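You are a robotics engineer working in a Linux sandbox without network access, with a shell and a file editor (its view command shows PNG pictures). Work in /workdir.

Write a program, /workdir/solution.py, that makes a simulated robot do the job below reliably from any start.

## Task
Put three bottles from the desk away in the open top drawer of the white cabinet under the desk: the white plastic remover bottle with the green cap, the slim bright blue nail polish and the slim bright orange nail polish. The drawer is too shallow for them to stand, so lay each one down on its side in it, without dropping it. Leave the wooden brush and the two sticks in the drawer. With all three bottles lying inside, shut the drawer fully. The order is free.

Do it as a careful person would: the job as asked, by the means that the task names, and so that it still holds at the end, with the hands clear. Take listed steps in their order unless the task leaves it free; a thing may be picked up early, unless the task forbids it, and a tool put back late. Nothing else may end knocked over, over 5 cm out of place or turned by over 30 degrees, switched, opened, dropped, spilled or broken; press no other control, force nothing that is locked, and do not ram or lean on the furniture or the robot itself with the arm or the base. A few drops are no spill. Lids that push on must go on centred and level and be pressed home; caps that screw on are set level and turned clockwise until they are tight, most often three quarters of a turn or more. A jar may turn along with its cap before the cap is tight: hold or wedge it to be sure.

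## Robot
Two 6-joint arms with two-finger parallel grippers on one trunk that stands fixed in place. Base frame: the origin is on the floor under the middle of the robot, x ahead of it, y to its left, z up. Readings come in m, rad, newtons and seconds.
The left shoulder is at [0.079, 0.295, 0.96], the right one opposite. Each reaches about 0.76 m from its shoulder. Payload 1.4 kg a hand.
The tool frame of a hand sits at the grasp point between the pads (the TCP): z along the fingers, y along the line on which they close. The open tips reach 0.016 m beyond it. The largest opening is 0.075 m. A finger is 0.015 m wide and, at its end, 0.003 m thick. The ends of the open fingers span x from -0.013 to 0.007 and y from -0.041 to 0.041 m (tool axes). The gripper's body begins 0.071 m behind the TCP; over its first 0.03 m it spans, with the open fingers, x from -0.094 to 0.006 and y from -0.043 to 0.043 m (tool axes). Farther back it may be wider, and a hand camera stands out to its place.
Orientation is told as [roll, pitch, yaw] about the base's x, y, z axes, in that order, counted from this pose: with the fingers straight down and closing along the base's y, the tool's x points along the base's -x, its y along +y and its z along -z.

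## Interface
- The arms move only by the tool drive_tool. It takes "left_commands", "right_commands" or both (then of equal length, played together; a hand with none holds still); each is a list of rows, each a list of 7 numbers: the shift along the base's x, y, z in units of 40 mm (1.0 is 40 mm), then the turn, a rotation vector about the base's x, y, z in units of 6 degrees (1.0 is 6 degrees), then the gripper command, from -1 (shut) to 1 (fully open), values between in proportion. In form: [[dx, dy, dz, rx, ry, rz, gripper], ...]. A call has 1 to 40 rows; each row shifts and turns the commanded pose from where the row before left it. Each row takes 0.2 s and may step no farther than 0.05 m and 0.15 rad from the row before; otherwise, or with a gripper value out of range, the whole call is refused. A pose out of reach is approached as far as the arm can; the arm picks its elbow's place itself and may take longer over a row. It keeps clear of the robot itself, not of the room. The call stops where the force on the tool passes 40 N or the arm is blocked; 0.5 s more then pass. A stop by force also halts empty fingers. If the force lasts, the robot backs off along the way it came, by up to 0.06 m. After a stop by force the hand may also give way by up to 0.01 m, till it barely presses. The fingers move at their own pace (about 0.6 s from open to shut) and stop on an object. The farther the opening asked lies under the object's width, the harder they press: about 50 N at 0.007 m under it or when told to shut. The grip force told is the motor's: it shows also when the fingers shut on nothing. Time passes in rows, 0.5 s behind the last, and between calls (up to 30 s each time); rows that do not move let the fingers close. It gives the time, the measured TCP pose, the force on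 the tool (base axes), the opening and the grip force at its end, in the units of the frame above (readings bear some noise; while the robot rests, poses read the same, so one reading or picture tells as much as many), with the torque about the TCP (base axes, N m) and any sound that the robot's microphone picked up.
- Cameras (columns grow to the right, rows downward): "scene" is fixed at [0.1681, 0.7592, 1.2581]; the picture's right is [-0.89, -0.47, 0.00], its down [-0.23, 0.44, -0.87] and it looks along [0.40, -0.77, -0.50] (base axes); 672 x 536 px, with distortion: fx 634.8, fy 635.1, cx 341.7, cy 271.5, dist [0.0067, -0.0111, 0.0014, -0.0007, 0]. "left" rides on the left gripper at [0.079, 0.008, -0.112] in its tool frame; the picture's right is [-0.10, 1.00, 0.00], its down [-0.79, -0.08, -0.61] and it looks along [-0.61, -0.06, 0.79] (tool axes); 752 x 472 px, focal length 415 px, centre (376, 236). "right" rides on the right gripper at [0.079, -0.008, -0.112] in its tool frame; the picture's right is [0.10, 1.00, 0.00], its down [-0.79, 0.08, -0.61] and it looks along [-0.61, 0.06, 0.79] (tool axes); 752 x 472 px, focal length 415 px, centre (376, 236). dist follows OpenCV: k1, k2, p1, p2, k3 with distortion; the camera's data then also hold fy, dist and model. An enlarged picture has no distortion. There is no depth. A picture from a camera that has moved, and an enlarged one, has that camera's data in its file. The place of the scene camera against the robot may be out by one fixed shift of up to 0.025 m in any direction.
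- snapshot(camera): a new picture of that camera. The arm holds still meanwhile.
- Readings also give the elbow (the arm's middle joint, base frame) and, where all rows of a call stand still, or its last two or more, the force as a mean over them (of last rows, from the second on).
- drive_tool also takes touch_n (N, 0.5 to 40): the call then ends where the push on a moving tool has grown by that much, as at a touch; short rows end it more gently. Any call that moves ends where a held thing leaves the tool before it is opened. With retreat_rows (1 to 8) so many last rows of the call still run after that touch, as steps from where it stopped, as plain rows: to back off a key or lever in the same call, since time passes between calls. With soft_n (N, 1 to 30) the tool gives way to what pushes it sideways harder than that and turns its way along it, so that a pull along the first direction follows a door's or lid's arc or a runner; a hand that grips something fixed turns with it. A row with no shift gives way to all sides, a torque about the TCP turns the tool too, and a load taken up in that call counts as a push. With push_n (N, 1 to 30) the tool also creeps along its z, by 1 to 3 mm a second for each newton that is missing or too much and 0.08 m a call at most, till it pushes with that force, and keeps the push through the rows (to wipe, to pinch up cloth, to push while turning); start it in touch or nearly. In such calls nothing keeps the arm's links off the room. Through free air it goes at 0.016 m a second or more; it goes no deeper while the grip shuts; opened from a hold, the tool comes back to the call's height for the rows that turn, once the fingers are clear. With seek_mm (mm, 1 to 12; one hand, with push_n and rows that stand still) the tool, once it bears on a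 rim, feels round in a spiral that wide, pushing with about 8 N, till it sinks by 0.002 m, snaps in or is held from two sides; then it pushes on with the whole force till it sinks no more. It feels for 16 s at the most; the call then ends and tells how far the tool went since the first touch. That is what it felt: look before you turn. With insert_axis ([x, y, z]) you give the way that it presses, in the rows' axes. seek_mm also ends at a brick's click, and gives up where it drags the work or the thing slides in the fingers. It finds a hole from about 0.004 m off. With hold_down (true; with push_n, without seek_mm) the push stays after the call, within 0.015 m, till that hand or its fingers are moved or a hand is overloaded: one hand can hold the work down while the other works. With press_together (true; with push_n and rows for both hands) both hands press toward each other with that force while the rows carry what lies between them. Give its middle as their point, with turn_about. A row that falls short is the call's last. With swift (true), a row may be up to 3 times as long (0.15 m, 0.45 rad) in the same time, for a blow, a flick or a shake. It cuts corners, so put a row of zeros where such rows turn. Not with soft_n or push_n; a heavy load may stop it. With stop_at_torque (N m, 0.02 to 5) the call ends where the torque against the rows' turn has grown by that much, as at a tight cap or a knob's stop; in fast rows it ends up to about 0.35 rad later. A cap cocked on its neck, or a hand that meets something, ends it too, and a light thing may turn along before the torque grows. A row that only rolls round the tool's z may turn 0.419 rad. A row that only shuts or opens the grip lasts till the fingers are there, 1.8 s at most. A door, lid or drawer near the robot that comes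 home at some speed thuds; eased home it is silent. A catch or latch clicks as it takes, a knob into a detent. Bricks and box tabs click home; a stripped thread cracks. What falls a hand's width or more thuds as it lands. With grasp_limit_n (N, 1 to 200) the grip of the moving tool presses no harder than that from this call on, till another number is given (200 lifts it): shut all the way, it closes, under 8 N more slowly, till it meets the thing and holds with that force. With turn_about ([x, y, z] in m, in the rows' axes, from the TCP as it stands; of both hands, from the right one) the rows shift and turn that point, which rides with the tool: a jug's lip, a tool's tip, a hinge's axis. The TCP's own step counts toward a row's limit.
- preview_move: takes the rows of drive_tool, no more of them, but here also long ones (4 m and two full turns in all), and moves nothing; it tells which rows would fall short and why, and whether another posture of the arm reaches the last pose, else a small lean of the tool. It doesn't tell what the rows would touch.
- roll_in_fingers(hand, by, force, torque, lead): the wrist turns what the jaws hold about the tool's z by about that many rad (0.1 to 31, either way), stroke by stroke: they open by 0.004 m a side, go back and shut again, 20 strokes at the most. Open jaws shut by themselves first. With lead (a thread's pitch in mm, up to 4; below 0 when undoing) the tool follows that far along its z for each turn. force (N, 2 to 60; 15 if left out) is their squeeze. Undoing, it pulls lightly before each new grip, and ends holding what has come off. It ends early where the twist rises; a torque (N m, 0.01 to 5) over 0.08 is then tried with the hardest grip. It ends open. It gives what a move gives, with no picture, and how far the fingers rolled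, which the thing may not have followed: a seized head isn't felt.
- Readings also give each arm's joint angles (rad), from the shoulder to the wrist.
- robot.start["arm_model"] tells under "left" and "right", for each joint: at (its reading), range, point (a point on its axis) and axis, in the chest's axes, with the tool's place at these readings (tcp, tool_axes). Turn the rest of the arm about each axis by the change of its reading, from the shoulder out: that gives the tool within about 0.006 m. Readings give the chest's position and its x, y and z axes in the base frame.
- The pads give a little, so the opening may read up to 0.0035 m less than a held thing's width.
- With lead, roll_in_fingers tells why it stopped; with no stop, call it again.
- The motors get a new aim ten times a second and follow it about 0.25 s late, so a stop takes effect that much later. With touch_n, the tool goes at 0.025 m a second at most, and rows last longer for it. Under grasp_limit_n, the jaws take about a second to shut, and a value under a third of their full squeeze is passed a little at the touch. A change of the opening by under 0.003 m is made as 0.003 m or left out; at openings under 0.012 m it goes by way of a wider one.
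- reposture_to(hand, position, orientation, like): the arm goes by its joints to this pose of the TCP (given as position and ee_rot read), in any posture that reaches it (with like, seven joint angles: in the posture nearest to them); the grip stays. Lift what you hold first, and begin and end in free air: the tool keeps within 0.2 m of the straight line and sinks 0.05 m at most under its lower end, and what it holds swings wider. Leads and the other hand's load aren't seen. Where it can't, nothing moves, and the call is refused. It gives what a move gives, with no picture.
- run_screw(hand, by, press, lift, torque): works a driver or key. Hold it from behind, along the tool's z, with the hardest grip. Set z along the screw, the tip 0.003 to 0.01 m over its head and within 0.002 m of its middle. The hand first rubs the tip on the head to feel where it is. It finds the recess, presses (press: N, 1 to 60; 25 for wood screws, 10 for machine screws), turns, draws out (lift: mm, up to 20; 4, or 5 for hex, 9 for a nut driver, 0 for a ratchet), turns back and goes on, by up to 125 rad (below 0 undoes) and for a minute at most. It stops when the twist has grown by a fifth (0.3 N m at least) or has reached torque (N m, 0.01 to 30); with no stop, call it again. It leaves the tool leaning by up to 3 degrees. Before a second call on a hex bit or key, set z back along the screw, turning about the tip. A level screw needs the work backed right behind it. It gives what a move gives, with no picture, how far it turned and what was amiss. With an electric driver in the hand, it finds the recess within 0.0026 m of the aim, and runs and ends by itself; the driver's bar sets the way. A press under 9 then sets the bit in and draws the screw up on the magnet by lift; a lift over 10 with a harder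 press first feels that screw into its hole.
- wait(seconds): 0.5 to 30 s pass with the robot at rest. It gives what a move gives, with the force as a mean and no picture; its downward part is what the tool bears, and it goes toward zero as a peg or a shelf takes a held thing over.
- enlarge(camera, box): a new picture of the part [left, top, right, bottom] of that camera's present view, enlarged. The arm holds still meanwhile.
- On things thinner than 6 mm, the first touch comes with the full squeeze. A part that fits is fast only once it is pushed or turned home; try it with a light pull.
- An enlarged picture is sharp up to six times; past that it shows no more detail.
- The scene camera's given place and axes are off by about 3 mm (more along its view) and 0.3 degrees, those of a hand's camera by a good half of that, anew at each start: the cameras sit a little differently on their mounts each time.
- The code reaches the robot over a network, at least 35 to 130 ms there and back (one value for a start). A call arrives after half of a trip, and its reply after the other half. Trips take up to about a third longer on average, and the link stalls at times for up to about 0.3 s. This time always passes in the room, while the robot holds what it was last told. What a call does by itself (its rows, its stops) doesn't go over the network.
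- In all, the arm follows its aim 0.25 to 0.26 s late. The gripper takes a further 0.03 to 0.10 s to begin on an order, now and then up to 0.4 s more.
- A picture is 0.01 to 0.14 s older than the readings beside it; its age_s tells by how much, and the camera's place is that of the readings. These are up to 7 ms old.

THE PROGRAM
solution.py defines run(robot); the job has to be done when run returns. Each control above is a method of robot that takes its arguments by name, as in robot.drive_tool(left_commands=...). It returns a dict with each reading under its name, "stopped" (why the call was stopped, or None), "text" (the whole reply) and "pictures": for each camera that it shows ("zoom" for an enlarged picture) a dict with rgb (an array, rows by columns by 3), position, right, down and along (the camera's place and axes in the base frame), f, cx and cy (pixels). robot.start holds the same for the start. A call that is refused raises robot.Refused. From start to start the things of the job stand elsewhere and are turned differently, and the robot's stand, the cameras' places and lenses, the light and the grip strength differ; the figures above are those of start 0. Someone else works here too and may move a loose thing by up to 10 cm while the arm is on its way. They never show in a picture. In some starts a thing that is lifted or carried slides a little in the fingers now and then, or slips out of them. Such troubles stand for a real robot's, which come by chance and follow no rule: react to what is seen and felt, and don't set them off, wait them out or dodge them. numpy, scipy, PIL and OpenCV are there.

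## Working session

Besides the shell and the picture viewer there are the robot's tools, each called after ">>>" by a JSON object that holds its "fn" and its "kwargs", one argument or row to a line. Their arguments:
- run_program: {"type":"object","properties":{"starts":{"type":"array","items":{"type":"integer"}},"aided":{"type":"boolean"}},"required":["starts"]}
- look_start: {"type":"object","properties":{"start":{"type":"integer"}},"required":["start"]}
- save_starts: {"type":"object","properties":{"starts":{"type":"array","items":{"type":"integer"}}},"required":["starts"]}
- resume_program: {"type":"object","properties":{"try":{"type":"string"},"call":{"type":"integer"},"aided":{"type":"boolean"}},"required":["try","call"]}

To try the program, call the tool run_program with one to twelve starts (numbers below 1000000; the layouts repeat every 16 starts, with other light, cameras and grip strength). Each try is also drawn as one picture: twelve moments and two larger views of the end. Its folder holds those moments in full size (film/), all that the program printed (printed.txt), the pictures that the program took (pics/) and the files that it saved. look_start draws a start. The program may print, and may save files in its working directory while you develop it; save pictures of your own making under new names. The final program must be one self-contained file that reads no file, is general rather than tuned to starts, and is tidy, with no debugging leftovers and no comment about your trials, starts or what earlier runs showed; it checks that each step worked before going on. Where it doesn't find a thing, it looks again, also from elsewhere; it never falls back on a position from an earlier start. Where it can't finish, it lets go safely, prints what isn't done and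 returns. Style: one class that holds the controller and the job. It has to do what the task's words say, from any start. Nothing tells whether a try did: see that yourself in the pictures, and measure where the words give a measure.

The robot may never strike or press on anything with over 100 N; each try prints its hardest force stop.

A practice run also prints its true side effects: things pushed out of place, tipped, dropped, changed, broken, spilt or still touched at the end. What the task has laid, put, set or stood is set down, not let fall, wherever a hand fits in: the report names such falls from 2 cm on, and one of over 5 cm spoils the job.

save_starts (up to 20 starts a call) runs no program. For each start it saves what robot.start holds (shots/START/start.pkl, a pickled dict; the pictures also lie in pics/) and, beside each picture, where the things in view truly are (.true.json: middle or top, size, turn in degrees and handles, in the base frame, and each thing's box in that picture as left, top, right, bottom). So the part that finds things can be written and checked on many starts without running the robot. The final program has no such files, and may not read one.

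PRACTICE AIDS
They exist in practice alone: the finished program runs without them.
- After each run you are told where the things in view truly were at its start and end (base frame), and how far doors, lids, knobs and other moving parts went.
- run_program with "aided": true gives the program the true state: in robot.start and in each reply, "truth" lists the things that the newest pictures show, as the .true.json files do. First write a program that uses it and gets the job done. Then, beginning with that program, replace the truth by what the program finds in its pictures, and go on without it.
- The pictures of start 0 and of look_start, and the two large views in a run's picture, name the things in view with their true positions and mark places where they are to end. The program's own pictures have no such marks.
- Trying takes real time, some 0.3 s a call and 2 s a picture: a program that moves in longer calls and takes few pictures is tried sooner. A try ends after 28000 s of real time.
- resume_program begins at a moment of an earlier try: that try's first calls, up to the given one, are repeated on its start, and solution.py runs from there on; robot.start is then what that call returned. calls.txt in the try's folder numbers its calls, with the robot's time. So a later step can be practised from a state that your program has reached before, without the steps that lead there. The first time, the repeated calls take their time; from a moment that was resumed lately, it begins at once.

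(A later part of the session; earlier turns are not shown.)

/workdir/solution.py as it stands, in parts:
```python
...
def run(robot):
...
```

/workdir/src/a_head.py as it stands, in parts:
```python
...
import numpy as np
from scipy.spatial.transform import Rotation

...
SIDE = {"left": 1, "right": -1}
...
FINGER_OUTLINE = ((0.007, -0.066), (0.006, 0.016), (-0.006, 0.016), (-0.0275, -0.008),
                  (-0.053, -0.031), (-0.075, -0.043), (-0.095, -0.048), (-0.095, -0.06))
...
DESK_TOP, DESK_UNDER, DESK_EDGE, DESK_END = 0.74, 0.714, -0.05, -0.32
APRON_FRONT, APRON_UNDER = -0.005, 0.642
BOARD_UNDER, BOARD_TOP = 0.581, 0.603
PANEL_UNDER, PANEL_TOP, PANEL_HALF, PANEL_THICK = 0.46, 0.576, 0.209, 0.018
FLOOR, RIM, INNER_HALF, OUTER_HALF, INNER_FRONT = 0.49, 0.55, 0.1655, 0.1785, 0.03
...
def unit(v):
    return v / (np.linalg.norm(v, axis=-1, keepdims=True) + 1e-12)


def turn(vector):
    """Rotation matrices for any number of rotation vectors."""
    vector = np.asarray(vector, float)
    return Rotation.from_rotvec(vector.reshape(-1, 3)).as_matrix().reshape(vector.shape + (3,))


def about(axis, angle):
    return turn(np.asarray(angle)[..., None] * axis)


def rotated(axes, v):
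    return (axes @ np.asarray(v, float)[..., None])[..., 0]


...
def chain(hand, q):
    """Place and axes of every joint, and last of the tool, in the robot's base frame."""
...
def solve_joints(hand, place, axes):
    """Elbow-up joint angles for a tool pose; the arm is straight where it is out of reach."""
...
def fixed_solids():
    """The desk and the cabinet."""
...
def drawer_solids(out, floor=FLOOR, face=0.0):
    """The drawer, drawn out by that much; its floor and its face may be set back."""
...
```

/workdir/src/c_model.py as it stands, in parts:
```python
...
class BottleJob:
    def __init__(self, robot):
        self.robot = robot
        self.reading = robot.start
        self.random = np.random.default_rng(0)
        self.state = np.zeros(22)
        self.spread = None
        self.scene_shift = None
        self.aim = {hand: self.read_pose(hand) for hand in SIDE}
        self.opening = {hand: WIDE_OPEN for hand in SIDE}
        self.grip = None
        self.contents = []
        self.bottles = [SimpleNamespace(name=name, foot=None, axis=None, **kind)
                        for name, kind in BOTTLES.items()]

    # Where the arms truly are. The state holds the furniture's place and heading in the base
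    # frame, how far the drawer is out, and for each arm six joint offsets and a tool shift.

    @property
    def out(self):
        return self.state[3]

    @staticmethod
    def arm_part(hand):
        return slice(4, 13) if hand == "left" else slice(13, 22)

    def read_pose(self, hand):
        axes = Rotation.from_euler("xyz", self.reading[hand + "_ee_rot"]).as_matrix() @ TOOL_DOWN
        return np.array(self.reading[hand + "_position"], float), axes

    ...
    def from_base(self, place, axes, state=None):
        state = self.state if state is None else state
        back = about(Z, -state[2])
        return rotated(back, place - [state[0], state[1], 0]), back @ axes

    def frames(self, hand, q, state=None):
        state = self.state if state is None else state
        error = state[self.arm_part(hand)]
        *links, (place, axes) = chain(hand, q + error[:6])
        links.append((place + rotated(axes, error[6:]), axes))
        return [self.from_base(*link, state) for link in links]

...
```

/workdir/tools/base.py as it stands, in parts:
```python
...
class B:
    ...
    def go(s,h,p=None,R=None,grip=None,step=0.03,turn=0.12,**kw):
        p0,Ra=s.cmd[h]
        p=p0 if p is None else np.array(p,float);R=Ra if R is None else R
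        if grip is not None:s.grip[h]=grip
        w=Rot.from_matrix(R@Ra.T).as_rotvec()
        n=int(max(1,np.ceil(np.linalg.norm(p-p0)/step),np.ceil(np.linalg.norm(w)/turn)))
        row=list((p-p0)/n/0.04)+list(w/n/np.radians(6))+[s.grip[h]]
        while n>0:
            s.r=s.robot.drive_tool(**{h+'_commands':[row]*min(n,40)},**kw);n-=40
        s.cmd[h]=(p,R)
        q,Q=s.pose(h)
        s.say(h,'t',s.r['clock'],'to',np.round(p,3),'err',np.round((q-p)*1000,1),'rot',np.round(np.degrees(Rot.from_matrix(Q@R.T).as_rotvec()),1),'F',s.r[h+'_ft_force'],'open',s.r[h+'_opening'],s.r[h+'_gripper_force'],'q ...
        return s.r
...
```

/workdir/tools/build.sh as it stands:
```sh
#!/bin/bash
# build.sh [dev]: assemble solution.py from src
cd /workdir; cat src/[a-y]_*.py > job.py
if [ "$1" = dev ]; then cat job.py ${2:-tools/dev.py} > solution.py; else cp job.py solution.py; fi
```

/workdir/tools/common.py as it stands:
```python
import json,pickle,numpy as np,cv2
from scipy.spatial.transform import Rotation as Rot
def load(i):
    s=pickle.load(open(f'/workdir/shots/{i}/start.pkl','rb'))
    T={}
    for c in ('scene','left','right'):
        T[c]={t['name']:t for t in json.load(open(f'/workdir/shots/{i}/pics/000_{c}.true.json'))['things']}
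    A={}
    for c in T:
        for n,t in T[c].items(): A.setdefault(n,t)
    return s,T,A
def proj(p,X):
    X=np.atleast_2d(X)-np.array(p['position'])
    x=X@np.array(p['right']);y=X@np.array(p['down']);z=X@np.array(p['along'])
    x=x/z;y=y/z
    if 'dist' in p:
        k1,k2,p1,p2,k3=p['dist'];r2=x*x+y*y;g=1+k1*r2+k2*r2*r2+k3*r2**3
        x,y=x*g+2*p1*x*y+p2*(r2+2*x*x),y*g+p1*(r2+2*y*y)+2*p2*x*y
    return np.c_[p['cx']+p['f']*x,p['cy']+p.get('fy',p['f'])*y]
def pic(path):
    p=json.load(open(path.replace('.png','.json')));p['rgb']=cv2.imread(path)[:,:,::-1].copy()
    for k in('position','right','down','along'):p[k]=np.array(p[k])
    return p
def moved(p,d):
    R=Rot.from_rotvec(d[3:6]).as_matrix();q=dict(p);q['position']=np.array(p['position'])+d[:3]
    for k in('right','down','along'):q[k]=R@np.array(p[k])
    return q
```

View /workdir/start0/pics/000_scene.png

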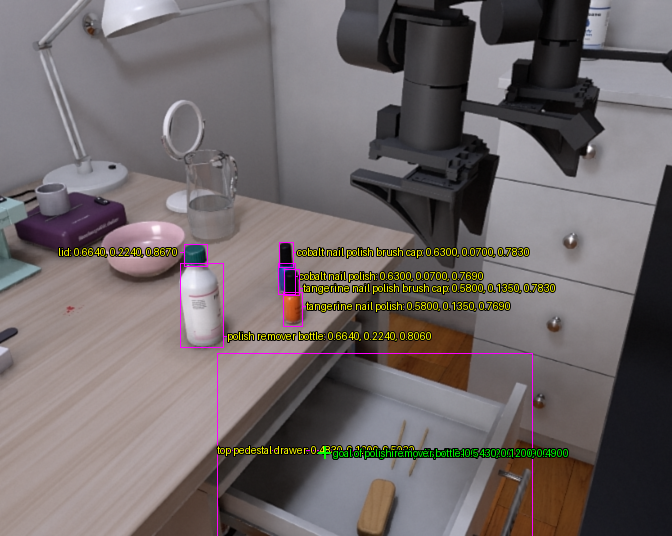

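```bash
cd /workdir && cat tools/mont.py tools/calib.py tools/errs.py tools/errfit.py tools/grid.py; python3 tools/mont.py 4 0.6 view/all_scene.png $(for i in $(seq 0 15); do echo shots/$i/pics/000_scene.png; done); ls runs; cat shots/0/pics/000_scene.true.json | head -c 2500
```

```text
import sys,cv2,numpy as np
def mont(files,cols,scale,out,labels=None):
    ims=[cv2.imread(f) for f in files]
    ims=[cv2.resize(i,None,fx=scale,fy=scale,interpolation=cv2.INTER_AREA) for i in ims]
    h=max(i.shape[0] for i in ims);w=max(i.shape[1] for i in ims)
    rows=(len(ims)+cols-1)//cols
    M=np.zeros((rows*h,cols*w,3),np.uint8)
    for k,i in enumerate(ims):
        r,c=divmod(k,cols);M[r*h:r*h+i.shape[0],c*w:c*w+i.shape[1]]=i
        cv2.putText(M,labels[k] if labels else files[k][-28:],(c*w+4,r*h+16),0,0.5,(0,255,255),1)
    cv2.imwrite(out,M)
if __name__=='__main__':
    mont(sys.argv[4:],int(sys.argv[1]),float(sys.argv[2]),sys.argv[3])
import sys;sys.path.insert(0,'/workdir/tools')
from common import *;from fit import *;import fit
from scipy.optimize import least_squares
np.set_printoptions(precision=1,suppress=True,linewidth=200)
def views():
    V=[]
    for st in(2,4,8):
        dr=load(st)[2]['top pedestal drawer']
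        for l in pickle.load(open(f'/workdir/runs/005_start{st}/log.pkl','rb')):
            if l['cam']=='scene':continue
            v=view(l['pic']);Q,o=todrawer(v,dr['handles'][0],dr['axis']);h=l['cam'];handmask(v,h)
            v.update(piv=Q@(np.array(l['read'][h+'_position'])-o),sig=np.r_[[.008]*3,[.06]*3],hand=h,st=st,read=l['read']);V.append(v)
    for st in range(16):
        s,T,A=load(st);dr=A['top pedestal drawer'];v=view(s['pictures']['scene']);todrawer(v,dr['handles'][0],dr['axis'])
        v.update(piv=v['C'],sig=np.r_[[.015]*3,[.004]*3],hand=None,st=st);V.append(v)
    return V
if __name__=='__main__':
    V=views();D=dict(DIM);boxes,X,T=points(D)
    for v in V: v['d'],v['o']=search(v,X,T,boxes,v['piv'],v['sig'],v['hand'] is not None)
    keys=[k for k in D if k not in('fl','wi')]
    for rnd,Ws in enumerate([(14,),(10,),(8,),(5,),(4,),(3,),(2,),(2,)]):
        boxes,X,T=points(D);dX=np.stack([(points({**D,k:D[k]+1e-4})[1]-X)/1e-4 for k in keys],-1)
        H=np.eye(len(keys))/.02**2;g=np.zeros(len(keys))
        for v in V:
            v['d'],o=refine(v,X,T,boxes,v['d'],v['piv'],v['sig'],Ws);v['o']=o
            if not o:continue
            ok=o['ok'];f=lambda Y,d:((project(v,Y,*apply(v,d,v['piv']))-o['m'])*o['n']).sum(1)
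            r=f(X[ok],v['d']);A=np.stack([(f(X[ok]+dX[ok,:,j]*1e-5,v['d'])-r)/1e-5 for j in range(len(keys))],1);B=np.stack([(f(X[ok],v['d']+e*1e-5)-r)/1e-5 for e in np.eye(6)],1)
            w=o['w']/(1+(r/(Ws[0]/3))**2)/4;Hbb=np.linalg.inv(B.T@(B*w[:,None])+np.diag(1/v['sig']**2));Hab=A.T@(B*w[:,None])
            H+=A.T@(A*w[:,None])-Hab@Hbb@Hab.T;g+=A.T@(w*r)-Hab@Hbb@(B.T@(w*r)+v['d']/v['sig']**2)
        for k,x in zip(keys,-np.linalg.solve(H,g)):D[k]=round(D[k]+x,4)
        print({k:float(x) for k,x in D.items()},sum(v['o']['q'] for v in V if v['o']))
        if rnd in(2,5):
            boxes,X,T=points(D)
            for v in V: v['d'],v['o']=search(v,X,T,boxes,v['piv'],v['sig'],v['hand'] is not None)
    ims=[cv2.resize(overlay(v,X,v['d'],v['piv'],v['o']),(640,420),interpolation=cv2.INTER_AREA) for v in [V[i] for i in(0,1,3,4,8,17,-16,-13,-12)]]
    cv2.imwrite('/workdir/view/a.png',np.vstack([np.hstack(ims[i:i+3]) for i in(0,3,6)]))
from calib import *
V=views();boxes,X,T=points(DIM);out=[]
for v in V:
    d,o=search(v,X,T,boxes,v['piv'],v['sig'],v['hand'] is not None)
    if o is None: print('none');continue
    out.append(dict(st=v['st'],hand=v['hand'],d=d,cov=o['cov'],q=o['q'],N=o['N'],read=v.get('read')))
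    q=np.array(v['read'][v['hand']+'_joint angles'])[[0,1,3,4,5,6]] if v['hand'] else np.zeros(0)
    print(v['st'],(v['hand'] or 'scene')[0],d[:3]*1000,np.degrees(d[3:]),'sd',np.sqrt(np.diag(o['cov']))[:3]*1000,int(o['q']),o['N'],q)
pickle.dump(out,open('/workdir/view/errs.pkl','wb'))
import sys;sys.path.insert(0,'/workdir/tools')
from common import *;from kin import *
np.set_printoptions(precision=1,suppress=True,linewidth=200)
R0=np.diag([-1.,1,-1])
E=pickle.load(open('/workdir/view/errs.pkl','rb'))
def J(h,read):
    p=np.array(read[h+'_position']);R=Rot.from_euler('xyz',read[h+'_ee_rot']).as_matrix()@R0
    q,_=ik(h,p,R);_,_,P,A=fk(h,q)
    return np.vstack([np.cross(A,p-P).T,A.T]),R,q
for name,sj,st,sr in(('joints',[.05]*6,.0015,.003),('joints+tool t',[.05]*6,.015,.003),('tool only',[1e-4]*6,.015,.05),('all',[.03]*6,.015,.05)):
  print(name);tot=[]
  for s in(2,4,8):
    for h in('left','right'):
        G=[e for e in E if e['st']==s and e['hand']==h and e['q']/e['N']>.58]
        As=[];Ws=[]
        for e in G:
            Jq,R,q=J(h,e['read']);As.append(np.hstack([Jq,np.kron(np.eye(2),R)]))
            Ws.append(np.linalg.inv(e['cov']+np.diag([.001**2]*3+[.002**2]*3)))
        H=np.diag(1/np.r_[sj,[st]*3,[sr]*3]**2)+sum(A.T@W@A for A,W in zip(As,Ws))
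        x=np.linalg.solve(H,sum(A.T@W@e['d'] for A,W,e in zip(As,Ws,G)))
        r=np.array([e['d']-A@x for A,e in zip(As,G)]);chi=np.mean([a@W@a for a,W in zip(r,Ws)])
        print(s,h[0],len(G),'dq',np.degrees(x[:6]),'t',x[6:9]*1000,'r',np.degrees(x[9:]),'rms',r[:,:3].std(0)*1000,np.degrees(r[:,3:].std(0)),round(chi,1))
import cv2,sys,numpy as np
def grid(f,box,s,step=20):
    im=cv2.imread(f);l,t,r,b=box
    im=cv2.resize(im[t:b,l:r],None,fx=s,fy=s,interpolation=cv2.INTER_CUBIC)
    im=np.clip(255*(im/255.)**0.7,0,255).astype(np.uint8)
    for x in range((l//step+1)*step,r,step):
        X=int((x-l+0.5)*s);cv2.line(im,(X,0),(X,8),(0,255,255),1)
        if x%(2*step)==0:cv2.putText(im,str(x),(X-12,20),0,0.4,(0,255,255),1)
    for y in range((t//step+1)*step,b,step):
        Y=int((y-t+0.5)*s);cv2.line(im,(0,Y),(8,Y),(0,255,255),1)
        if y%(2*step)==0:cv2.putText(im,str(y),(10,Y+4),0,0.4,(0,255,255),1)
    return im
002_start0
003_start1
004_start1
005_start2
005_start4
005_start8
006_start1
{"time_s": 0.0, "things": [{"name": "tangerine nail polish", "centre": [0.58, 0.135, 0.769], "size": [0.026, 0.025, 0.058], "yaw": -90.0, "tilt": 0, "foot_top_z": [0.74, 0.798], "box": [283, 292, 302, 326]}, {"name": "top pedestal drawer inside", "top": [0.543, 0.12, 0.49], "size": [0.331, 0.466], "yaw": -90.0}, {"name": "cobalt nail polish", "centre": [0.63, 0.07, 0.769], "size": [0.026, 0.025, 0.058], "yaw": -90.0, "tilt": 0, "foot_top_z": [0.74, 0.798], "box": [278, 263, 295, 294]}, {"name": "polish remover bottle", "centre": [0.664, 0.224, 0.806], "size": [0.048, 0.048, 0.133], "yaw": -57.0, "tilt": 0, "foot_top_z": [0.74, 0.873], "box": [180, 263, 223, 347]}, {"name": "top pedestal drawer", "centre": [0.483, 0.12, 0.503], "handles": [[0.242, 0.12, 0.516]], "moves": "slides",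 "axis": [-1.0, 0.0, 0.0], "now": 0.3, "shut_open": [0.0, 0.455], "box": [217, 353, 532, 547]}, {"name": "tangerine nail polish brush cap", "centre": [0.58, 0.135, 0.783], "size": [0.02, 0.019, 0.072], "yaw": -90.0, "tilt": 0, "foot_top_z": [0.747, 0.819], "box": [284, 269, 299, 295]}, {"name": "lid", "centre": [0.664, 0.224, 0.867], "size": [0.028, 0.028, 0.018], "yaw": -57.0, "tilt": 0, "foot_top_z": [0.858, 0.876], "box": [184, 244, 207, 266]}, {"name": "cobalt nail polish brush cap", "centre": [0.63, 0.07, 0.783], "size": [0.02, 0.019, 0.072], "yaw": -90.0, "tilt": 0, "foot_top_z": [0.747, 0.819], "box": [279, 242, 293, 267]}]}
```

View /workdir/view/all_scene.png

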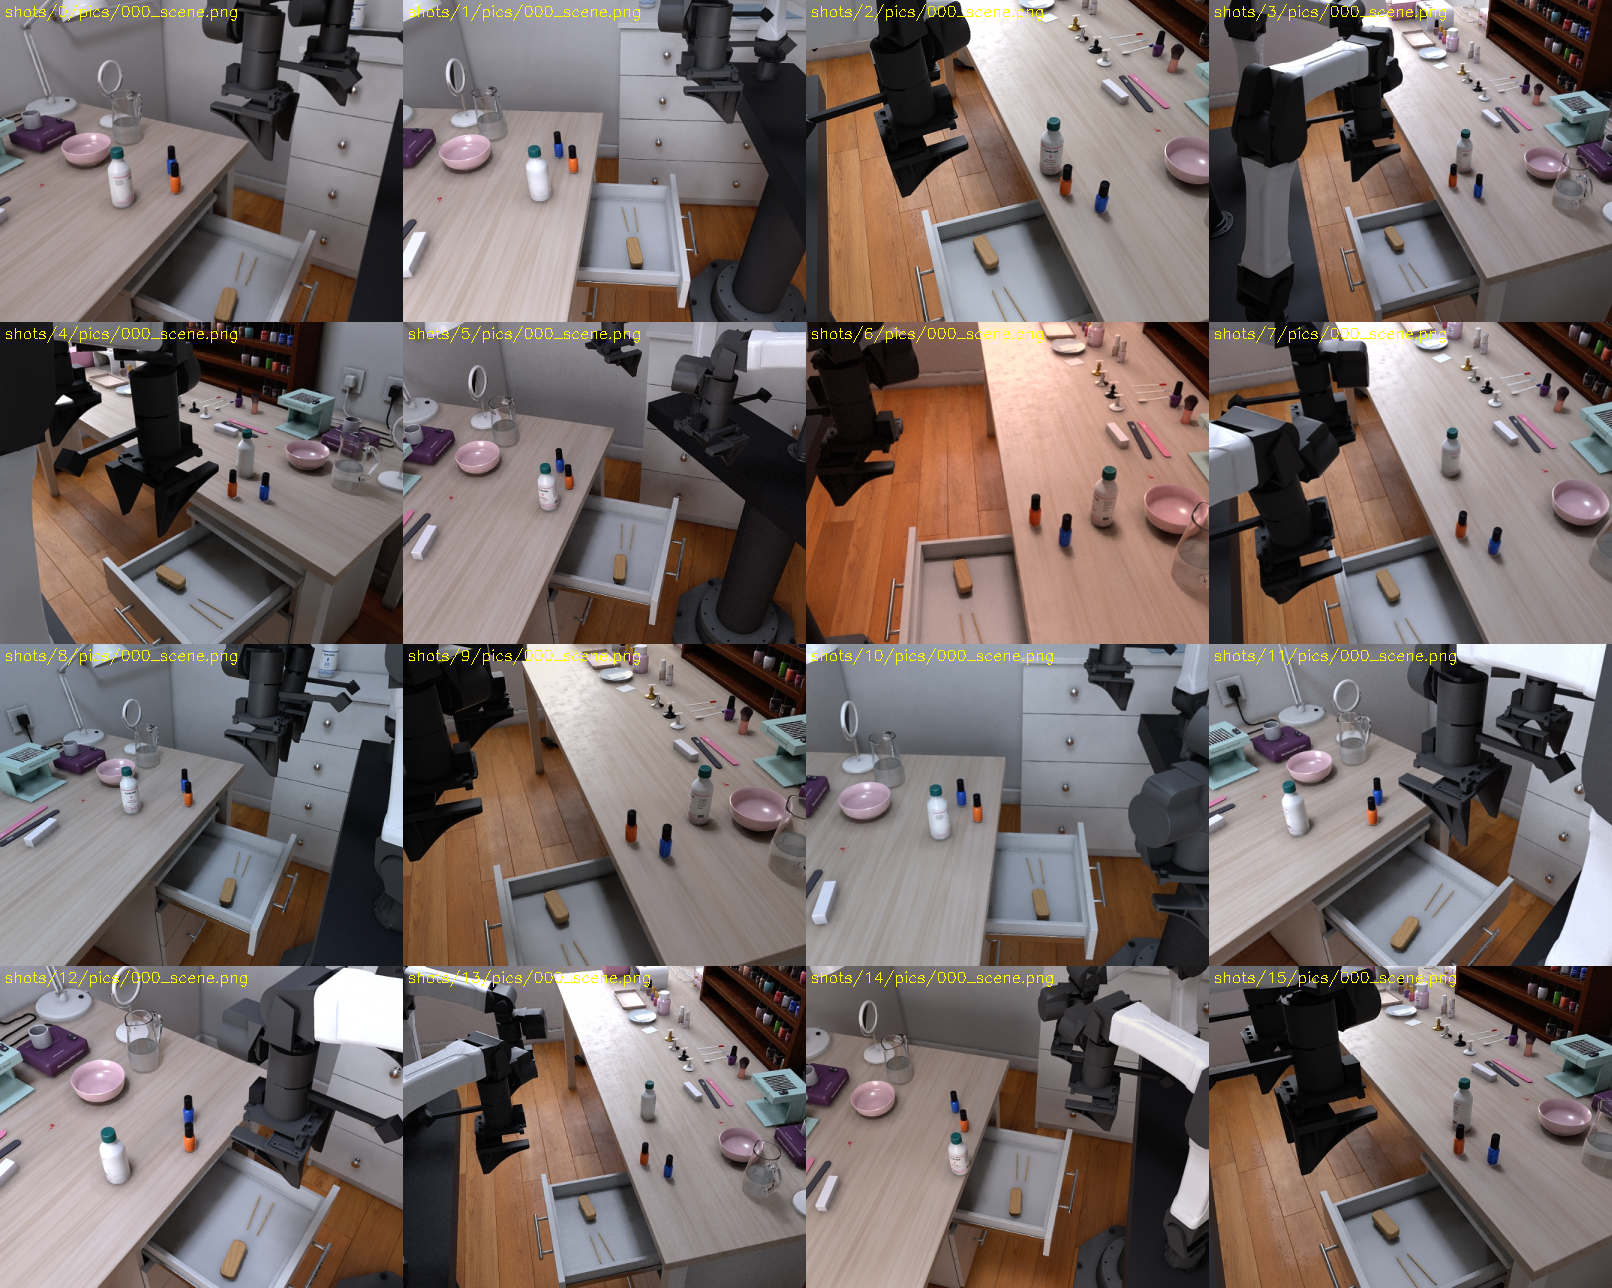

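```bash
cd /workdir && python3 - <<'E'
import sys;sys.path.insert(0,'tools')
import pickle,numpy as np,cv2
L=pickle.load(open('runs/005_start2/log.pkl','rb'))
ims=[]
for k,l in enumerate(L):
    h=l['cam']
    if h=='scene':continue
    print(k,h,l['read'][h+'_position'],np.round(np.degrees(l['read'][h+'_ee_rot'])))
    im=cv2.resize(l['pic']['rgb'][:,:,::-1],None,fx=.42,fy=.42,interpolation=cv2.INTER_AREA).copy();cv2.putText(im,str(k),(4,16),0,.5,(0,255,255));ims.append(im)
ims=ims[:25]
while len(ims)%5:ims.append(ims[0]*0)
cv2.imwrite('view/a.png',np.vstack([np.hstack(ims[i:i+5]) for i in range(0,len(ims),5)]))
E
```

```text
1 left [0.3412, 0.0221, 0.9019] [-1. -0. -0.]
2 left [0.3399, 0.0185, 0.7252] [-1. -5.  0.]
3 left [0.3886, 0.0209, 0.6961] [  0. -24. -30.]
5 left [0.4543, 0.0899, 0.6833] [ -0. -45. -35.]
6 left [0.4325, -0.0006, 0.7236] [  0.  -6. -79.]
7 left [0.4151, -0.0307, 0.6447] [ -0.  -1. -50.]
8 left [0.4276, -0.0289, 0.7919] [ 1. -4. 19.]
9 left [0.4513, -0.0289, 0.8533] [  0. -24. -19.]
11 left [0.4873, -0.0317, 0.8327] [ -0. -44. -20.]
12 left [0.5324, -0.0125, 0.8281] [ -1. -61. -20.]
14 left [0.4874, 0.05, 0.841] [  1. -39.   9.]
15 left [0.34, 0.0199, 0.9005] [ 0. -1.  0.]
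16 right [0.3375, -0.0808, 0.904] [0. 0. 0.]
17 right [0.3726, -0.0297, 0.8032] [-0. 11. -0.]
18 right [0.3406, -0.0807, 0.7169] [-0. -4.  0.]
19 right [0.3904, -0.0783, 0.6995] [ -0. -25.  30.]
21 right [0.4533, -0.1489, 0.6823] [ -0. -45.  35.]
22 right [0.4325, -0.0605, 0.7249] [-0. -6. 80.]
23 right [0.4157, -0.0285, 0.6454] [ 1. -1. 50.]
24 right [0.4303, -0.0281, 0.7939] [ -0.  -5. -20.]
25 right [0.4508, -0.0316, 0.8543] [ -0. -24.  19.]
27 right [0.4876, -0.0252, 0.8359] [  1. -44.  20.]
28 right [0.5322, -0.0491, 0.8264] [  0. -60.  20.]
30 right [0.4885, -0.1093, 0.8428] [ -1. -39.  -9.]
31 right [0.3439, -0.0832, 0.9031] [-0. -0. -0.]
```

View /workdir/view/a.png

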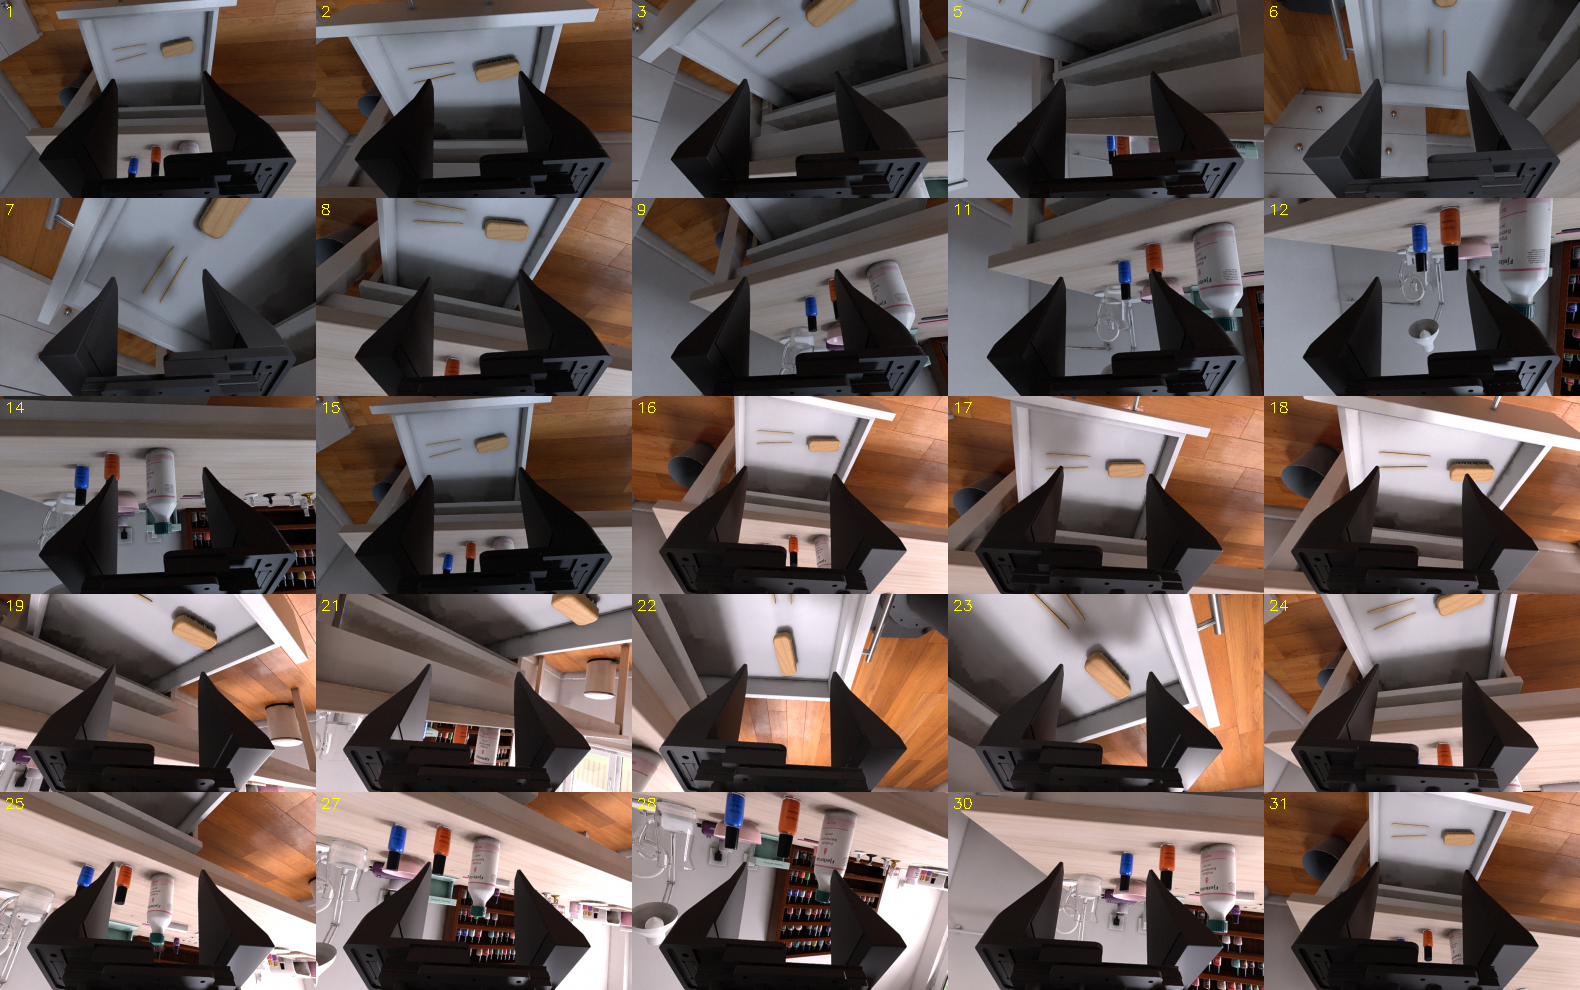

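```bash
cd /workdir && cat > src/b_sight.py <<'E'


def make_view(picture):
    """A picture without distortion, with its log colours and their gradients."""
    rgb, f = picture["rgb"], picture["f"]
    centre = np.array([picture["cx"], picture["cy"]]) - 0.5
    if picture.get("dist") is not None:
        lens, plain = (np.array([[f, 0, centre[0]], [0, fy, centre[1]], [0, 0, 1]])
                       for fy in (picture["fy"], f))
        rgb = cv2.undistort(rgb, lens, np.array(picture["dist"], float), None, plain)
    red, green, blue = cv2.split(np.log(cv2.GaussianBlur(rgb.astype(np.float32), (0, 0), 1) + 20))
    colours = np.dstack([(red + green + blue) / 3, red - blue, green - (red + blue) / 2])
    axes = np.stack([picture[name] for name in ("right", "down", "along")], axis=1)
    return SimpleNamespace(
        f=f, centre=centre, colours=colours, free=np.ones(rgb.shape[:2], bool),
        gx=cv2.Sobel(colours, -1, 1, 0) / 8, gy=cv2.Sobel(colours, -1, 0, 1) / 8,
        place=np.array(picture["position"], float), axes=Rotation.from_matrix(axes).as_matrix())


def project(view, camera, points):
    place, axes = camera
    local = (points - place[..., None, :]) @ axes
    return view.centre + view.f * local[..., :2] / np.maximum(local[..., 2:], 1e-3)


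def project_edges(view, camera, points, tangents):
    """Pixels of edge points, and the edges' normals in the picture."""
    pixels = project(view, camera, points)
    along = unit(project(view, camera, points + 1e-3 * tangents) - pixels)
    return pixels, along[..., ::-1] * [-1, 1]


def cells(view, pixels):
    """Row and column of each pixel, and whether the picture shows the room there."""
    height, width = view.free.shape
    column = np.clip(pixels[..., 0] + 0.5, 0, width - 1).astype(int)
    row = np.clip(pixels[..., 1] + 0.5, 0, height - 1).astype(int)
    inside = (column > 3) & (column < width - 4) & (row > 3) & (row < height - 4)
    return row, column, inside & view.free[row, column]


def hidden(eye, points, solids):
    """Whether a solid, taken as a box, lies between the eye and each point."""
    covered = np.zeros(points.shape[:-1], bool)
    for solid in solids:
        start, ray = (eye - solid.centre) @ solid.axes, (points - eye) @ solid.axes + 1e-9
        a, b = ((side * (solid.half - 7e-4) - start) / ray for side in (1, -1))
        enter, leave = np.minimum(a, b).max(axis=-1), np.maximum(a, b).min(axis=-1)
        covered |= (enter < leave) & (enter < 1) & (leave > 0)
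    return covered


def mask_gripper(view, mount, opening):
    """Mark the part of a hand's picture that its own gripper fills."""
    x, z = np.array(FINGER_OUTLINE).T
    thick = np.interp(z, [-0.05, -0.012, 0.016], [0.024, 0.011, 0.003])
    parts = [np.vstack([np.c_[x, side * (opening / 2 + out), z] for out in (0 * thick, thick)])
             for side in (1, -1)]
    parts.append(np.array([(x, y, z) for x, z in ((0.008, -0.066), (-0.09, -0.055), (-0.09, -0.09))
                           for y in (-0.06, 0.06)]))
    covered = np.zeros(view.free.shape, np.uint8)
    for part in parts:
        cv2.fillConvexPoly(covered, cv2.convexHull(project(view, mount, part).astype(np.int32)), 1)
    view.free = cv2.dilate(covered, np.ones((13, 13), np.uint8)) == 0


def edge_maps(view, blur):
    """For twelve directions, how much each place stands out as an edge with that normal."""
    maps = []
    for angle in np.arange(12) * np.pi / 12:
        c, s = np.float32(np.cos(angle)), np.float32(np.sin(angle))
        across = np.linalg.norm(c * view.gx + s * view.gy, axis=2)
        along = np.linalg.norm(c * view.gy - s * view.gx, axis=2)
        strength = np.maximum(across - 2 * along - 0.003, 0)
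        strength = strength / (strength + 0.015) * view.free
        maps.append(cv2.GaussianBlur(strength, (0, 0), blur)
                    - cv2.GaussianBlur(strength, (0, 0), 4 * blur))
    return np.array(maps)


def edge_scores(view, maps, pixels, normals):
    direction = np.round(np.arctan2(normals[..., 1], normals[..., 0]) * 12 / np.pi).astype(int)
    row, column, shown = cells(view, pixels)
    return maps[direction % 12, row, column] * shown


def nearest_edges(view, pixels, normals, reach):
    """The edge of the picture next to each pixel along its normal, and how clear that is."""
    steps = np.arange(-reach - 1, reach + 1.01, 0.5)
    along = np.arange(-3, 3.1, 1.5)[:, None] * (normals[:, ::-1] * [-1, 1])[:, None, None]
    grid = pixels[:, None, None] + steps[:, None, None] * normals[:, None, None] + along
    flat = grid.reshape(len(grid), -1, 2).astype(np.float32)
    slope = sum(cv2.remap(part, flat, None, cv2.INTER_LINEAR, borderMode=cv2.BORDER_REPLICATE)
                * normals[:, i, None, None] for i, part in enumerate((view.gx, view.gy)))
    slope = np.linalg.norm(slope.reshape(grid.shape[:3] + (3,)).mean(axis=2), axis=-1)
    before, middle, after = slope[:, :-2], slope[:, 1:-1], slope[:, 2:]
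    peak = (middle >= before) & (middle > after)
    merit = peak * middle / (middle + 0.02) * np.exp(-0.5 * (steps[1:-1] / (0.6 * reach)) ** 2)
    best = np.arange(len(pixels)), merit.argmax(axis=1)
    a, b, c = before[best], middle[best], after[best]
    offset = steps[1:-1][best[1]] + np.clip((a - c) / np.minimum(a - 2 * b + c, -1e-9), -1, 1) / 4
    return pixels + offset[:, None] * normals, np.clip((b - 0.004) / (b + 0.01), 0, 1) * peak[best]


def fit_edges(view, model, guess, reaches):
    """Fit a wire model to a picture, or give None if too little of it shows.

    The unknowns have a standard normal prior. model(unknowns) gives the camera, the edge
    points, their tangents, and the solids that may hide them.
    """
    nudges = np.vstack([0 * guess, 1e-3 * np.eye(len(guess))])
    for reach in reaches:
        camera, points, tangents, solids = model(guess)
        pixels, normals = project_edges(view, camera, points, tangents)
        seen = cells(view, pixels)[2] & ~hidden(camera[0], points, solids)
        if seen.sum() < 12:
            return None
        found, clearness = nearest_edges(view, pixels[seen], normals[seen], reach)
        pixels = project(view, *model(guess + nudges)[:2])[:, seen]
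        misses = ((pixels - found) * normals[seen]).sum(axis=-1)
        miss, slopes = misses[0], (misses[1:] - misses[0]) / 1e-3
        for _ in range(4):
            weighted = slopes * clearness / (1 + (4 * miss / reach) ** 2) / 4
            certainty = weighted @ slopes.T + np.eye(len(guess))
            step = np.linalg.solve(certainty, weighted @ miss + guess)
            guess, miss = guess - step, miss - step @ slopes
    hits = (clearness * np.exp(-miss ** 2 / 2)).sum()
    return SimpleNamespace(unknowns=guess, spread=np.linalg.inv(certainty), hits=hits,
                           share=hits / seen.sum(), merit=hits - guess @ guess / 2)


def furniture_wires():
    """Points on the furniture's edges with the drawer shut, their tangents, and which move."""
    def across(x, z, right, left):
        return (x, right, z), (x, left, z)

    moving = [across(x, z, -half, half) for x, z, half in (
        (0, PANEL_TOP, PANEL_HALF), (PANEL_THICK, PANEL_TOP, PANEL_HALF),
        (0, PANEL_UNDER, PANEL_HALF), (INNER_FRONT, RIM, INNER_HALF),
        (INNER_FRONT, FLOOR, INNER_HALF))]
    fixed = [across(DESK_EDGE, DESK_TOP, DESK_END, 0.7), across(DESK_EDGE, DESK_UNDER, DESK_END, 0.7),
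             across(APRON_FRONT, APRON_UNDER, -0.2, 0.6),
             across(0, BOARD_UNDER, -PANEL_HALF, PANEL_HALF),
             across(0, BOARD_TOP, -PANEL_HALF, PANEL_HALF),
             ((DESK_EDGE, DESK_END, DESK_TOP), (0.35, DESK_END, DESK_TOP))]
    for side in (1, -1):
        panel, inner, outer = side * PANEL_HALF, side * INNER_HALF, side * OUTER_HALF
        moving += [((0, panel, PANEL_TOP), (PANEL_THICK, panel, PANEL_TOP)),
                   ((0, panel, PANEL_UNDER), (0, panel, PANEL_TOP)),
                   ((PANEL_THICK, panel, PANEL_UNDER), (PANEL_THICK, panel, PANEL_TOP)),
                   ((INNER_FRONT, inner, RIM), (0.32, inner, RIM)),
                   ((PANEL_THICK, outer, RIM), (0.32, outer, RIM)),
                   ((INNER_FRONT, inner, FLOOR), (0.26, inner, FLOOR))]
        fixed.append(((0, panel, BOARD_UNDER), (0, panel, BOARD_TOP)))
    rows = []
    for i, (a, b) in enumerate(np.array(moving + fixed, float)):
        count = max(4, int(np.linalg.norm(b - a) / 0.01))
        rows += [np.r_[a + (b - a) * (k + 0.5) / count, unit(b - a), i < len(moving)]
                 for k in range(count)]
    rows = np.array(rows)
    return rows[:, :3], rows[:, 3:6], rows[:, 6:] * X


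def room_heading(view):
    """The heading, up to quarter turns, along which most level edges of the picture run."""
    slope = np.stack([view.gx[..., 0], view.gy[..., 0]], axis=-1)
    xx, xy, yy = (cv2.GaussianBlur(slope[..., i] * slope[..., j], (0, 0), 3)
                  for i, j in ((0, 0), (0, 1), (1, 1)))
    clearness = np.hypot(xx - yy, 2 * xy) / (xx + yy + 1e-4)
    row, column = np.nonzero(clearness > 0.7)
    angle = np.arctan2(2 * xy, xx - yy)[row, column] / 2
    rays = np.c_[(np.c_[column, row] - view.centre) / view.f, np.ones(len(row))] @ view.axes.T
    planes = np.cross(rays, np.c_[-np.sin(angle), np.cos(angle), 0 * angle] @ view.axes.T)
    headings = np.arctan2(planes[:, 1], planes[:, 0])[unit(rays)[:, 2] < -0.4]
    tried = np.radians(np.arange(0, 90, 0.5))
    return max(tried, key=lambda h: np.exp(50 * (np.cos(4 * (headings - h)) - 1)).sum())
E
python3 - <<'E'
import re
p='/workdir/src/c_model.py';s=open(p).read()
s=s.replace("""        self.state = np.zeros(22)
        self.spread = None
        self.scene_shift = None
""","""        self.state = np.r_[0, 0, 0, 0.3, np.zeros(24)]
        arm = np.r_[np.radians([0.8, 2, 2, 3, 2.5, 4]), [0.004] * 3]
        self.spread = np.diag(np.r_[0.02, 0.02, 0.03, 0.02, arm, arm, [0.013] * 3, [0.005] * 3] ** 2)
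        self.wires = furniture_wires()
        self.mounts = {hand: self.mount(hand) for hand in SIDE}
        self.tints = {}
""")
s=s.replace("""    # frame, how far the drawer is out, and for each arm six joint offsets and a tool shift.
""","""    # frame, how far the drawer is out, for each arm six joint offsets and a tool shift, and
    # the shift and turn of the scene camera.
""")
s=s.replace("""        back = about(Z, -state[2])
        return rotated(back, place - [state[0], state[1], 0]), back @ axes
""","""        back = about(Z, -state[..., 2])
        return rotated(back, place - state[..., :3] * [1, 1, 0]), back @ axes
""")
s=s.replace("""        error = state[self.arm_part(hand)]
        *links, (place, axes) = chain(hand, q + error[:6])
        links.append((place + rotated(axes, error[6:]), axes))
""","""        error = state[..., self.arm_part(hand)]
        *links, (place, axes) = chain(hand, q + error[..., :6])
        links.append((place + rotated(axes, error[..., 6:]), axes))
""")
open(p,'w').write(s)
E
cat > src/d_look.py <<'E'

    # Finding the furniture.

    def mount(self, hand):
        """Place and axes of a hand's camera in its tool frame."""
        view, (place, axes) = make_view(self.robot.start["pictures"][hand]), self.read_pose(hand)
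        return (view.place - place) @ axes, axes.T @ view.axes

    def view_of(self, camera, picture):
        view = make_view(picture)
        view.camera, view.slack = camera, np.zeros(6)
        if camera in SIDE:
            place, axes = self.mounts[camera]
            axes = view.axes @ axes.T
            view.joints = solve_joints(camera, view.place - axes @ place, axes)
            mask_gripper(view, self.mounts[camera], self.reading[camera + "_opening"])
        return view

    def camera_of(self, view, state=None, slack=None):
        """Where the camera truly was; slack is a shift and turn of this picture alone."""
        state = self.state if state is None else state
        slack = view.slack if slack is None else slack
        if view.camera in SIDE:
            place, axes = self.frames(view.camera, view.joints, state)[-1]
            offset, lens = self.mounts[view.camera]
            place, axes = place + rotated(axes, offset), axes @ lens
        else:
            place, axes = self.from_base(view.place + state[..., 22:25],
                                         turn(state[..., 25:28]) @ view.axes, state)
        return place + slack[..., :3], turn(slack[..., 3:]) @ axes

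    def furniture_model(self, view, state, spread):
        """The wire model for fit_edges, and the matrix that turns its unknowns into changes."""
        slack = np.repeat([0.001, 0.002] if view.camera in SIDE else [0.0003, 0.0003], 3)
        scale = block_diag(np.linalg.cholesky(spread), np.diag(slack))
        points, tangents, moving = self.wires

        def model(unknowns):
            change = unknowns @ scale.T
            moved = state + change[..., :-6]
            solids = fixed_solids() + drawer_solids(moved[..., 3].mean())
            return (self.camera_of(view, moved, change[..., -6:]),
                    points - moved[..., 3, None, None] * moving, tangents, solids)

        return model, scale

    def accept(self, view, fit, state, scale):
        change = scale @ fit.unknowns
        self.state, view.slack = state + change[:-6], change[-6:]
        self.spread = (scale @ fit.spread @ scale.T)[:-6, :-6]

    def find_furniture(self, view):
        """Search a scene picture for the desk and the open drawer, wherever they stand."""
        maps, (points, tangents, moving) = edge_maps(view, 2.5), self.wires
        step, heading, peaks = 0.008, room_heading(view), []
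        xs, ys = np.arange(0.1, 0.85, step), np.arange(-0.6, 0.6, step)
        for yaw in heading - np.pi / 2 * np.flatnonzero(np.abs(heading - [0, np.pi / 2]) < 1.1):
            back = about(Z, -yaw)
            for sink in np.arange(-0.024, 0.025, step):
                eye = back @ (view.place + sink * Z)
                fixed, drawer = (np.array([edge_scores(view, maps, *project_edges(
                    view, (eye - np.c_[x + 0 * ys, ys, 0 * ys], back @ view.axes),
                    points[part][::3], tangents[part][::3])).sum(axis=1) for x in xs])
                    for part in (moving[:, 0] == 0, moving[:, 0] == 1))
                for steps_out in range(20, 55):
                    total = fixed[steps_out:] + drawer[:-steps_out]
                    i, j = np.unravel_index(total.argmax(), total.shape)
                    state = self.state.copy()
                    state[:4] = *(back.T @ [xs[i + steps_out], ys[j], 0])[:2], yaw, steps_out * step
                    peaks.append((total[i, j], state, sink))
        fits = []
        for _, state, sink in sorted(peaks, key=lambda peak: -peak[0])[:8]:
            model, scale = self.furniture_model(view, state, self.spread)
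            guess = np.linalg.solve(scale, sink * np.eye(len(scale))[24])
            fits.append((fit_edges(view, model, guess, (8, 5, 3, 2, 2)), state, scale))
        fits = [entry for entry in fits if entry[0] and entry[0].share > 0.3]
        if fits:
            self.accept(view, *max(fits, key=lambda entry: entry[0].merit))
        return bool(fits)

    def register(self, view):
        """Improve the state by the furniture's edges in a picture; tells whether they fitted."""
        spread = self.spread.copy()
        if view.camera in SIDE:
            part = self.arm_part(view.camera)
            spread[part, part] += np.diag(np.r_[[0.001] * 3, [0.003] * 3, [0.0008] * 3] ** 2)
        model, scale = self.furniture_model(view, self.state, spread)
        maps, still = edge_maps(view, 3), np.zeros((1, len(scale)))
        camera, points, tangents, solids = model(still[0])
        shown = np.flatnonzero(~hidden(camera[0], points, solids))[::2]
        guesses = np.vstack([still, 1.2 * self.random.normal(size=(2500, len(scale)))])
        for width in (0.3, 0.12, 0):
            camera, points = model(guesses)[:2]
            edges = project_edges(view, camera, points[:, shown], tangents[shown])
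            best = guesses[np.argsort(-edge_scores(view, maps, *edges).sum(axis=1))[:12]]
            noise = self.random.normal(size=(60, *best.shape))
            guesses = np.vstack([best, (best + width * noise).reshape(-1, len(scale))])
        fits = [fit_edges(view, model, guess, (8, 5, 3, 2, 2)) for guess in (still[0], *best[::3])]
        fit = max(filter(None, fits), key=lambda fit: fit.merit, default=None)
        self.last_fit = fit
        if fit is None or fit.hits < 40 or fit.share < 0.5 or fit.unknowns @ fit.unknowns > 40:
            return False
        self.accept(view, fit, self.state, scale)
        return True
E
sed -i 's/^from scipy.spatial.transform import Rotation/from scipy.linalg import block_diag\nfrom scipy.spatial.transform import Rotation/' src/a_head.py
cat > tools/vis.py <<'E'
import sys,time,pickle;sys.path.insert(0,'/workdir/tools');sys.path.insert(0,'/workdir')
from common import load
from job import *
np.set_printoptions(precision=1,suppress=True,linewidth=200)
def overlay(J,v,rgb,gamma=.7):
    im=np.clip(255*(rgb[:,:,::-1]/255.)**gamma,0,255).astype(np.uint8).copy()
    im[~v.free]=im[~v.free]//2+np.array([60,0,0],np.uint8)
    P,T,M=J.wires;P=P-J.out*M;cam=J.camera_of(v);uv=project(v,cam,P);ok=cells(v,uv)[2]&~hidden(cam[0],P,fixed_solids()+drawer_solids(J.out))
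    for p in uv[ok]:cv2.circle(im,(int(p[0]*16),int(p[1]*16)),18,(0,255,0),-1,cv2.LINE_AA,4)
    return im
def true_state(A):
    dr=A['top pedestal drawer'];a=-unit(np.array(dr['axis']));o=np.array(dr['handles'][0])+(.038+dr['now'])*a
    return np.r_[o[0],o[1],np.arctan2(a[1],a[0]),dr['now']]
def tile(ims,cols,out,size=(500,360)):
    ims=[cv2.resize(i,size,interpolation=cv2.INTER_AREA) for i in ims]
    while len(ims)%cols:ims.append(ims[0]*0)
    cv2.imwrite(out,np.vstack([np.hstack(ims[i:i+cols]) for i in range(0,len(ims),cols)]))
if __name__=='__main__':
    ims=[]
    for i in map(int,sys.argv[1:]):
        s,T,A=load(i);J=BottleJob(SimpleNamespace(start=s));t=time.time();ts=true_state(A)
        v=J.view_of('scene',s['pictures']['scene']);ok=J.find_furniture(v)
        print(i,ok,'head',round(np.degrees(room_heading(v)),1),(J.state[:4]-ts)*1000,J.state[22:25]*1000,round(time.time()-t,1))
        ims.append(overlay(J,v,s['pictures']['scene']['rgb']))
        for h in SIDE:
            t=time.time();v=J.view_of(h,s['pictures'][h]);ok=J.register(v);f=J.last_fit
            print('   ',h,ok,f and (round(f.hits),round(f.share,2),round(f.unknowns@f.unknowns,1)),(J.state[:4]-ts)*1000,round(time.time()-t,1))
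            ims.append(overlay(J,v,s['pictures'][h]['rgb']))
    tile(ims[:12],3,'/workdir/view/a.png')
E
tools/build.sh && cp job.py /tmp/job_copy.py && python3 tools/vis.py $(seq 0 15)
```

```text
0 True head 0.0 [-6.7 -2.5 -1.  -0.5] [ -0.6  -2.3 -10.7] 4.3
    left True (345, np.float64(0.82), np.float64(2.3)) [ 4.3  3.8 -0.3 -0.5] 0.8
    right True (388, np.float64(0.76), np.float64(2.8)) [-1.7  1.8 -1.9 -0.4] 0.7
1 True head 0.5 [ 0.3 -6.5 -0.2  0.9] [ -1.2   2.5 -15.6] 3.7
    left True (408, np.float64(0.75), np.float64(4.1)) [-11.4  -1.7  -1.6  -0. ] 0.8
    right True (368, np.float64(0.73), np.float64(1.9)) [-8.3 -3.8 -0.9 -0.2] 0.7
2 True head 0.0 [21.3 31.6 -2.6  9.9] [ 0.3  2.7 13.5] 3.9
    left True (381, np.float64(0.69), np.float64(13.1)) [13.5  4.6 -1.9  4.2] 0.9
    right True (354, np.float64(0.71), np.float64(5.1)) [14.9  0.6 -2.1  3. ] 0.9
3 True head 0.0 [ 9.5 14.6  0.7  2.1] [ 2.8  4.8 -3.8] 4.1
    left True (374, np.float64(0.81), np.float64(2.8)) [ 7.   2.3 -0.1  0.7] 0.8
    right True (405, np.float64(0.76), np.float64(2.1)) [ 1.9  2.3 -0.4  0.6] 0.7
4 True head 0.5 [0.5 9.9 0.8 1.4] [  1.4   0.  -10. ] 4.1
    left True (391, np.float64(0.73), np.float64(2.0)) [-5.3  4.  -0.3  0.4] 0.9
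    right True (366, np.float64(0.77), np.float64(4.2)) [-3.3 -0.5 -1.  -0. ] 0.8
5 True head 45.5 [ 0.5 13.3 -0.3  1.9] [ -1.4  -1.5 -10.6] 6.7
    left True (340, np.float64(0.79), np.float64(3.9)) [11.7  6.8  0.9  0.6] 0.9
    right True (208, np.float64(0.74), np.float64(1.7)) [ 6.2  6.3 -0.3  0.2] 0.7
6 True head 0.0 [-9.5 -2.1  2.5  0.8] [ -0.2  -3.3 -10.5] 4.0
    left True (365, np.float64(0.7), np.float64(1.1)) [-4.6 -2.8  1.9 -1. ] 0.9
    right True (412, np.float64(0.78), np.float64(1.4)) [-2.2 -1.6  2.2 -0.6] 0.7
7 True head 0.5 [ 4.1 -1.4  6.5 35.1] [0.5 3.8 1.2] 4.0
    left True (317, np.float64(0.67), np.float64(5.3)) [ 1.1 -0.3  6.3 27.9] 0.8
    right True (308, np.float64(0.59), np.float64(5.9)) [11.1 -1.8  7.4 27.7] 0.8
8 True head 0.0 [ 8.1 -9.8 -1.7 -0.7] [-0.1 -0.9 -5. ] 3.9
    left True (385, np.float64(0.72), np.float64(4.2)) [-3.  -0.8 -1.6 -1.4] 0.9
    right True (316, np.float64(0.8), np.float64(8.7)) [ 7.2 -4.3  0.3 -1.4] 0.8
9 True head 0.0 [-2.3 10.9  2.5  3.3] [ 0.1 -0.4 -0.5] 4.4
    left True (428, np.float64(0.75), np.float64(3.8)) [-0.9  2.6  1.1  1.6] 1.1
    right True (425, np.float64(0.8), np.float64(0.8)) [-0.6  1.4  1.   1.2] 0.7
10 True head 0.0 [-9.8  4.8  0.4  0.8] [-0.1  0.5 -5.3] 3.8
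    left True (272, np.float64(0.79), np.float64(2.9)) [ 3.8  1.5  0.7 -0.1] 0.7
    right True (398, np.float64(0.73), np.float64(1.8)) [ 6.5 -0.3  2.  -0.5] 0.7
11 True head 0.5 [ 4.3 14.   1.9  0.2] [ 0.4  0.7 -9.2] 4.5
    left True (379, np.float64(0.69), np.float64(2.4)) [-0.9  3.8  2.9 -0.5] 1.1
    right True (396, np.float64(0.79), np.float64(0.9)) [-3.8  3.4  2.1 -0.5] 0.9
12 True head 0.5 [-2.6 -0.2  1.2  0.5] [-0.4 -1.8 -7.6] 4.0
    left True (385, np.float64(0.77), np.float64(2.1)) [-8.6 -1.9  1.2 -0.1] 0.9
    right True (395, np.float64(0.77), np.float64(0.8)) [-8.1 -2.3  1.5 -0.2] 0.7
13 True head 0.0 [-6.9 10.2  3.   1.4] [ 1.2 -0.1 -9.7] 4.1
    left True (368, np.float64(0.69), np.float64(5.2)) [ 6.5 -1.2  1.2  0.5] 0.9
    right True (397, np.float64(0.79), np.float64(1.4)) [ 2.  -1.   0.9  0.6] 1.2
14 True head 0.5 [-6.7 16.   0.6  1.3] [ -1.4   1.4 -10.2] 4.6
    left True (400, np.float64(0.73), np.float64(3.1)) [3.6 7.3 1.6 0.2] 0.8
    right True (368, np.float64(0.72), np.float64(0.5)) [3.2 5.  1.5 0. ] 0.7
15 True head 89.5 [10.9 11.1 -1.   1. ] [ 0.6  1.2 -6.1] 3.9
    left True (390, np.float64(0.73), np.float64(1.8)) [12.   5.9 -2.1  0.2] 0.8
    right True (382, np.float64(0.74), np.float64(3.9)) [ 6.1  2.7 -2.8  0. ] 0.7
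```

```bash
cd /workdir && python3 tools/vis.py 2 7 5 0 >/dev/null
```

```text
(no output)
```

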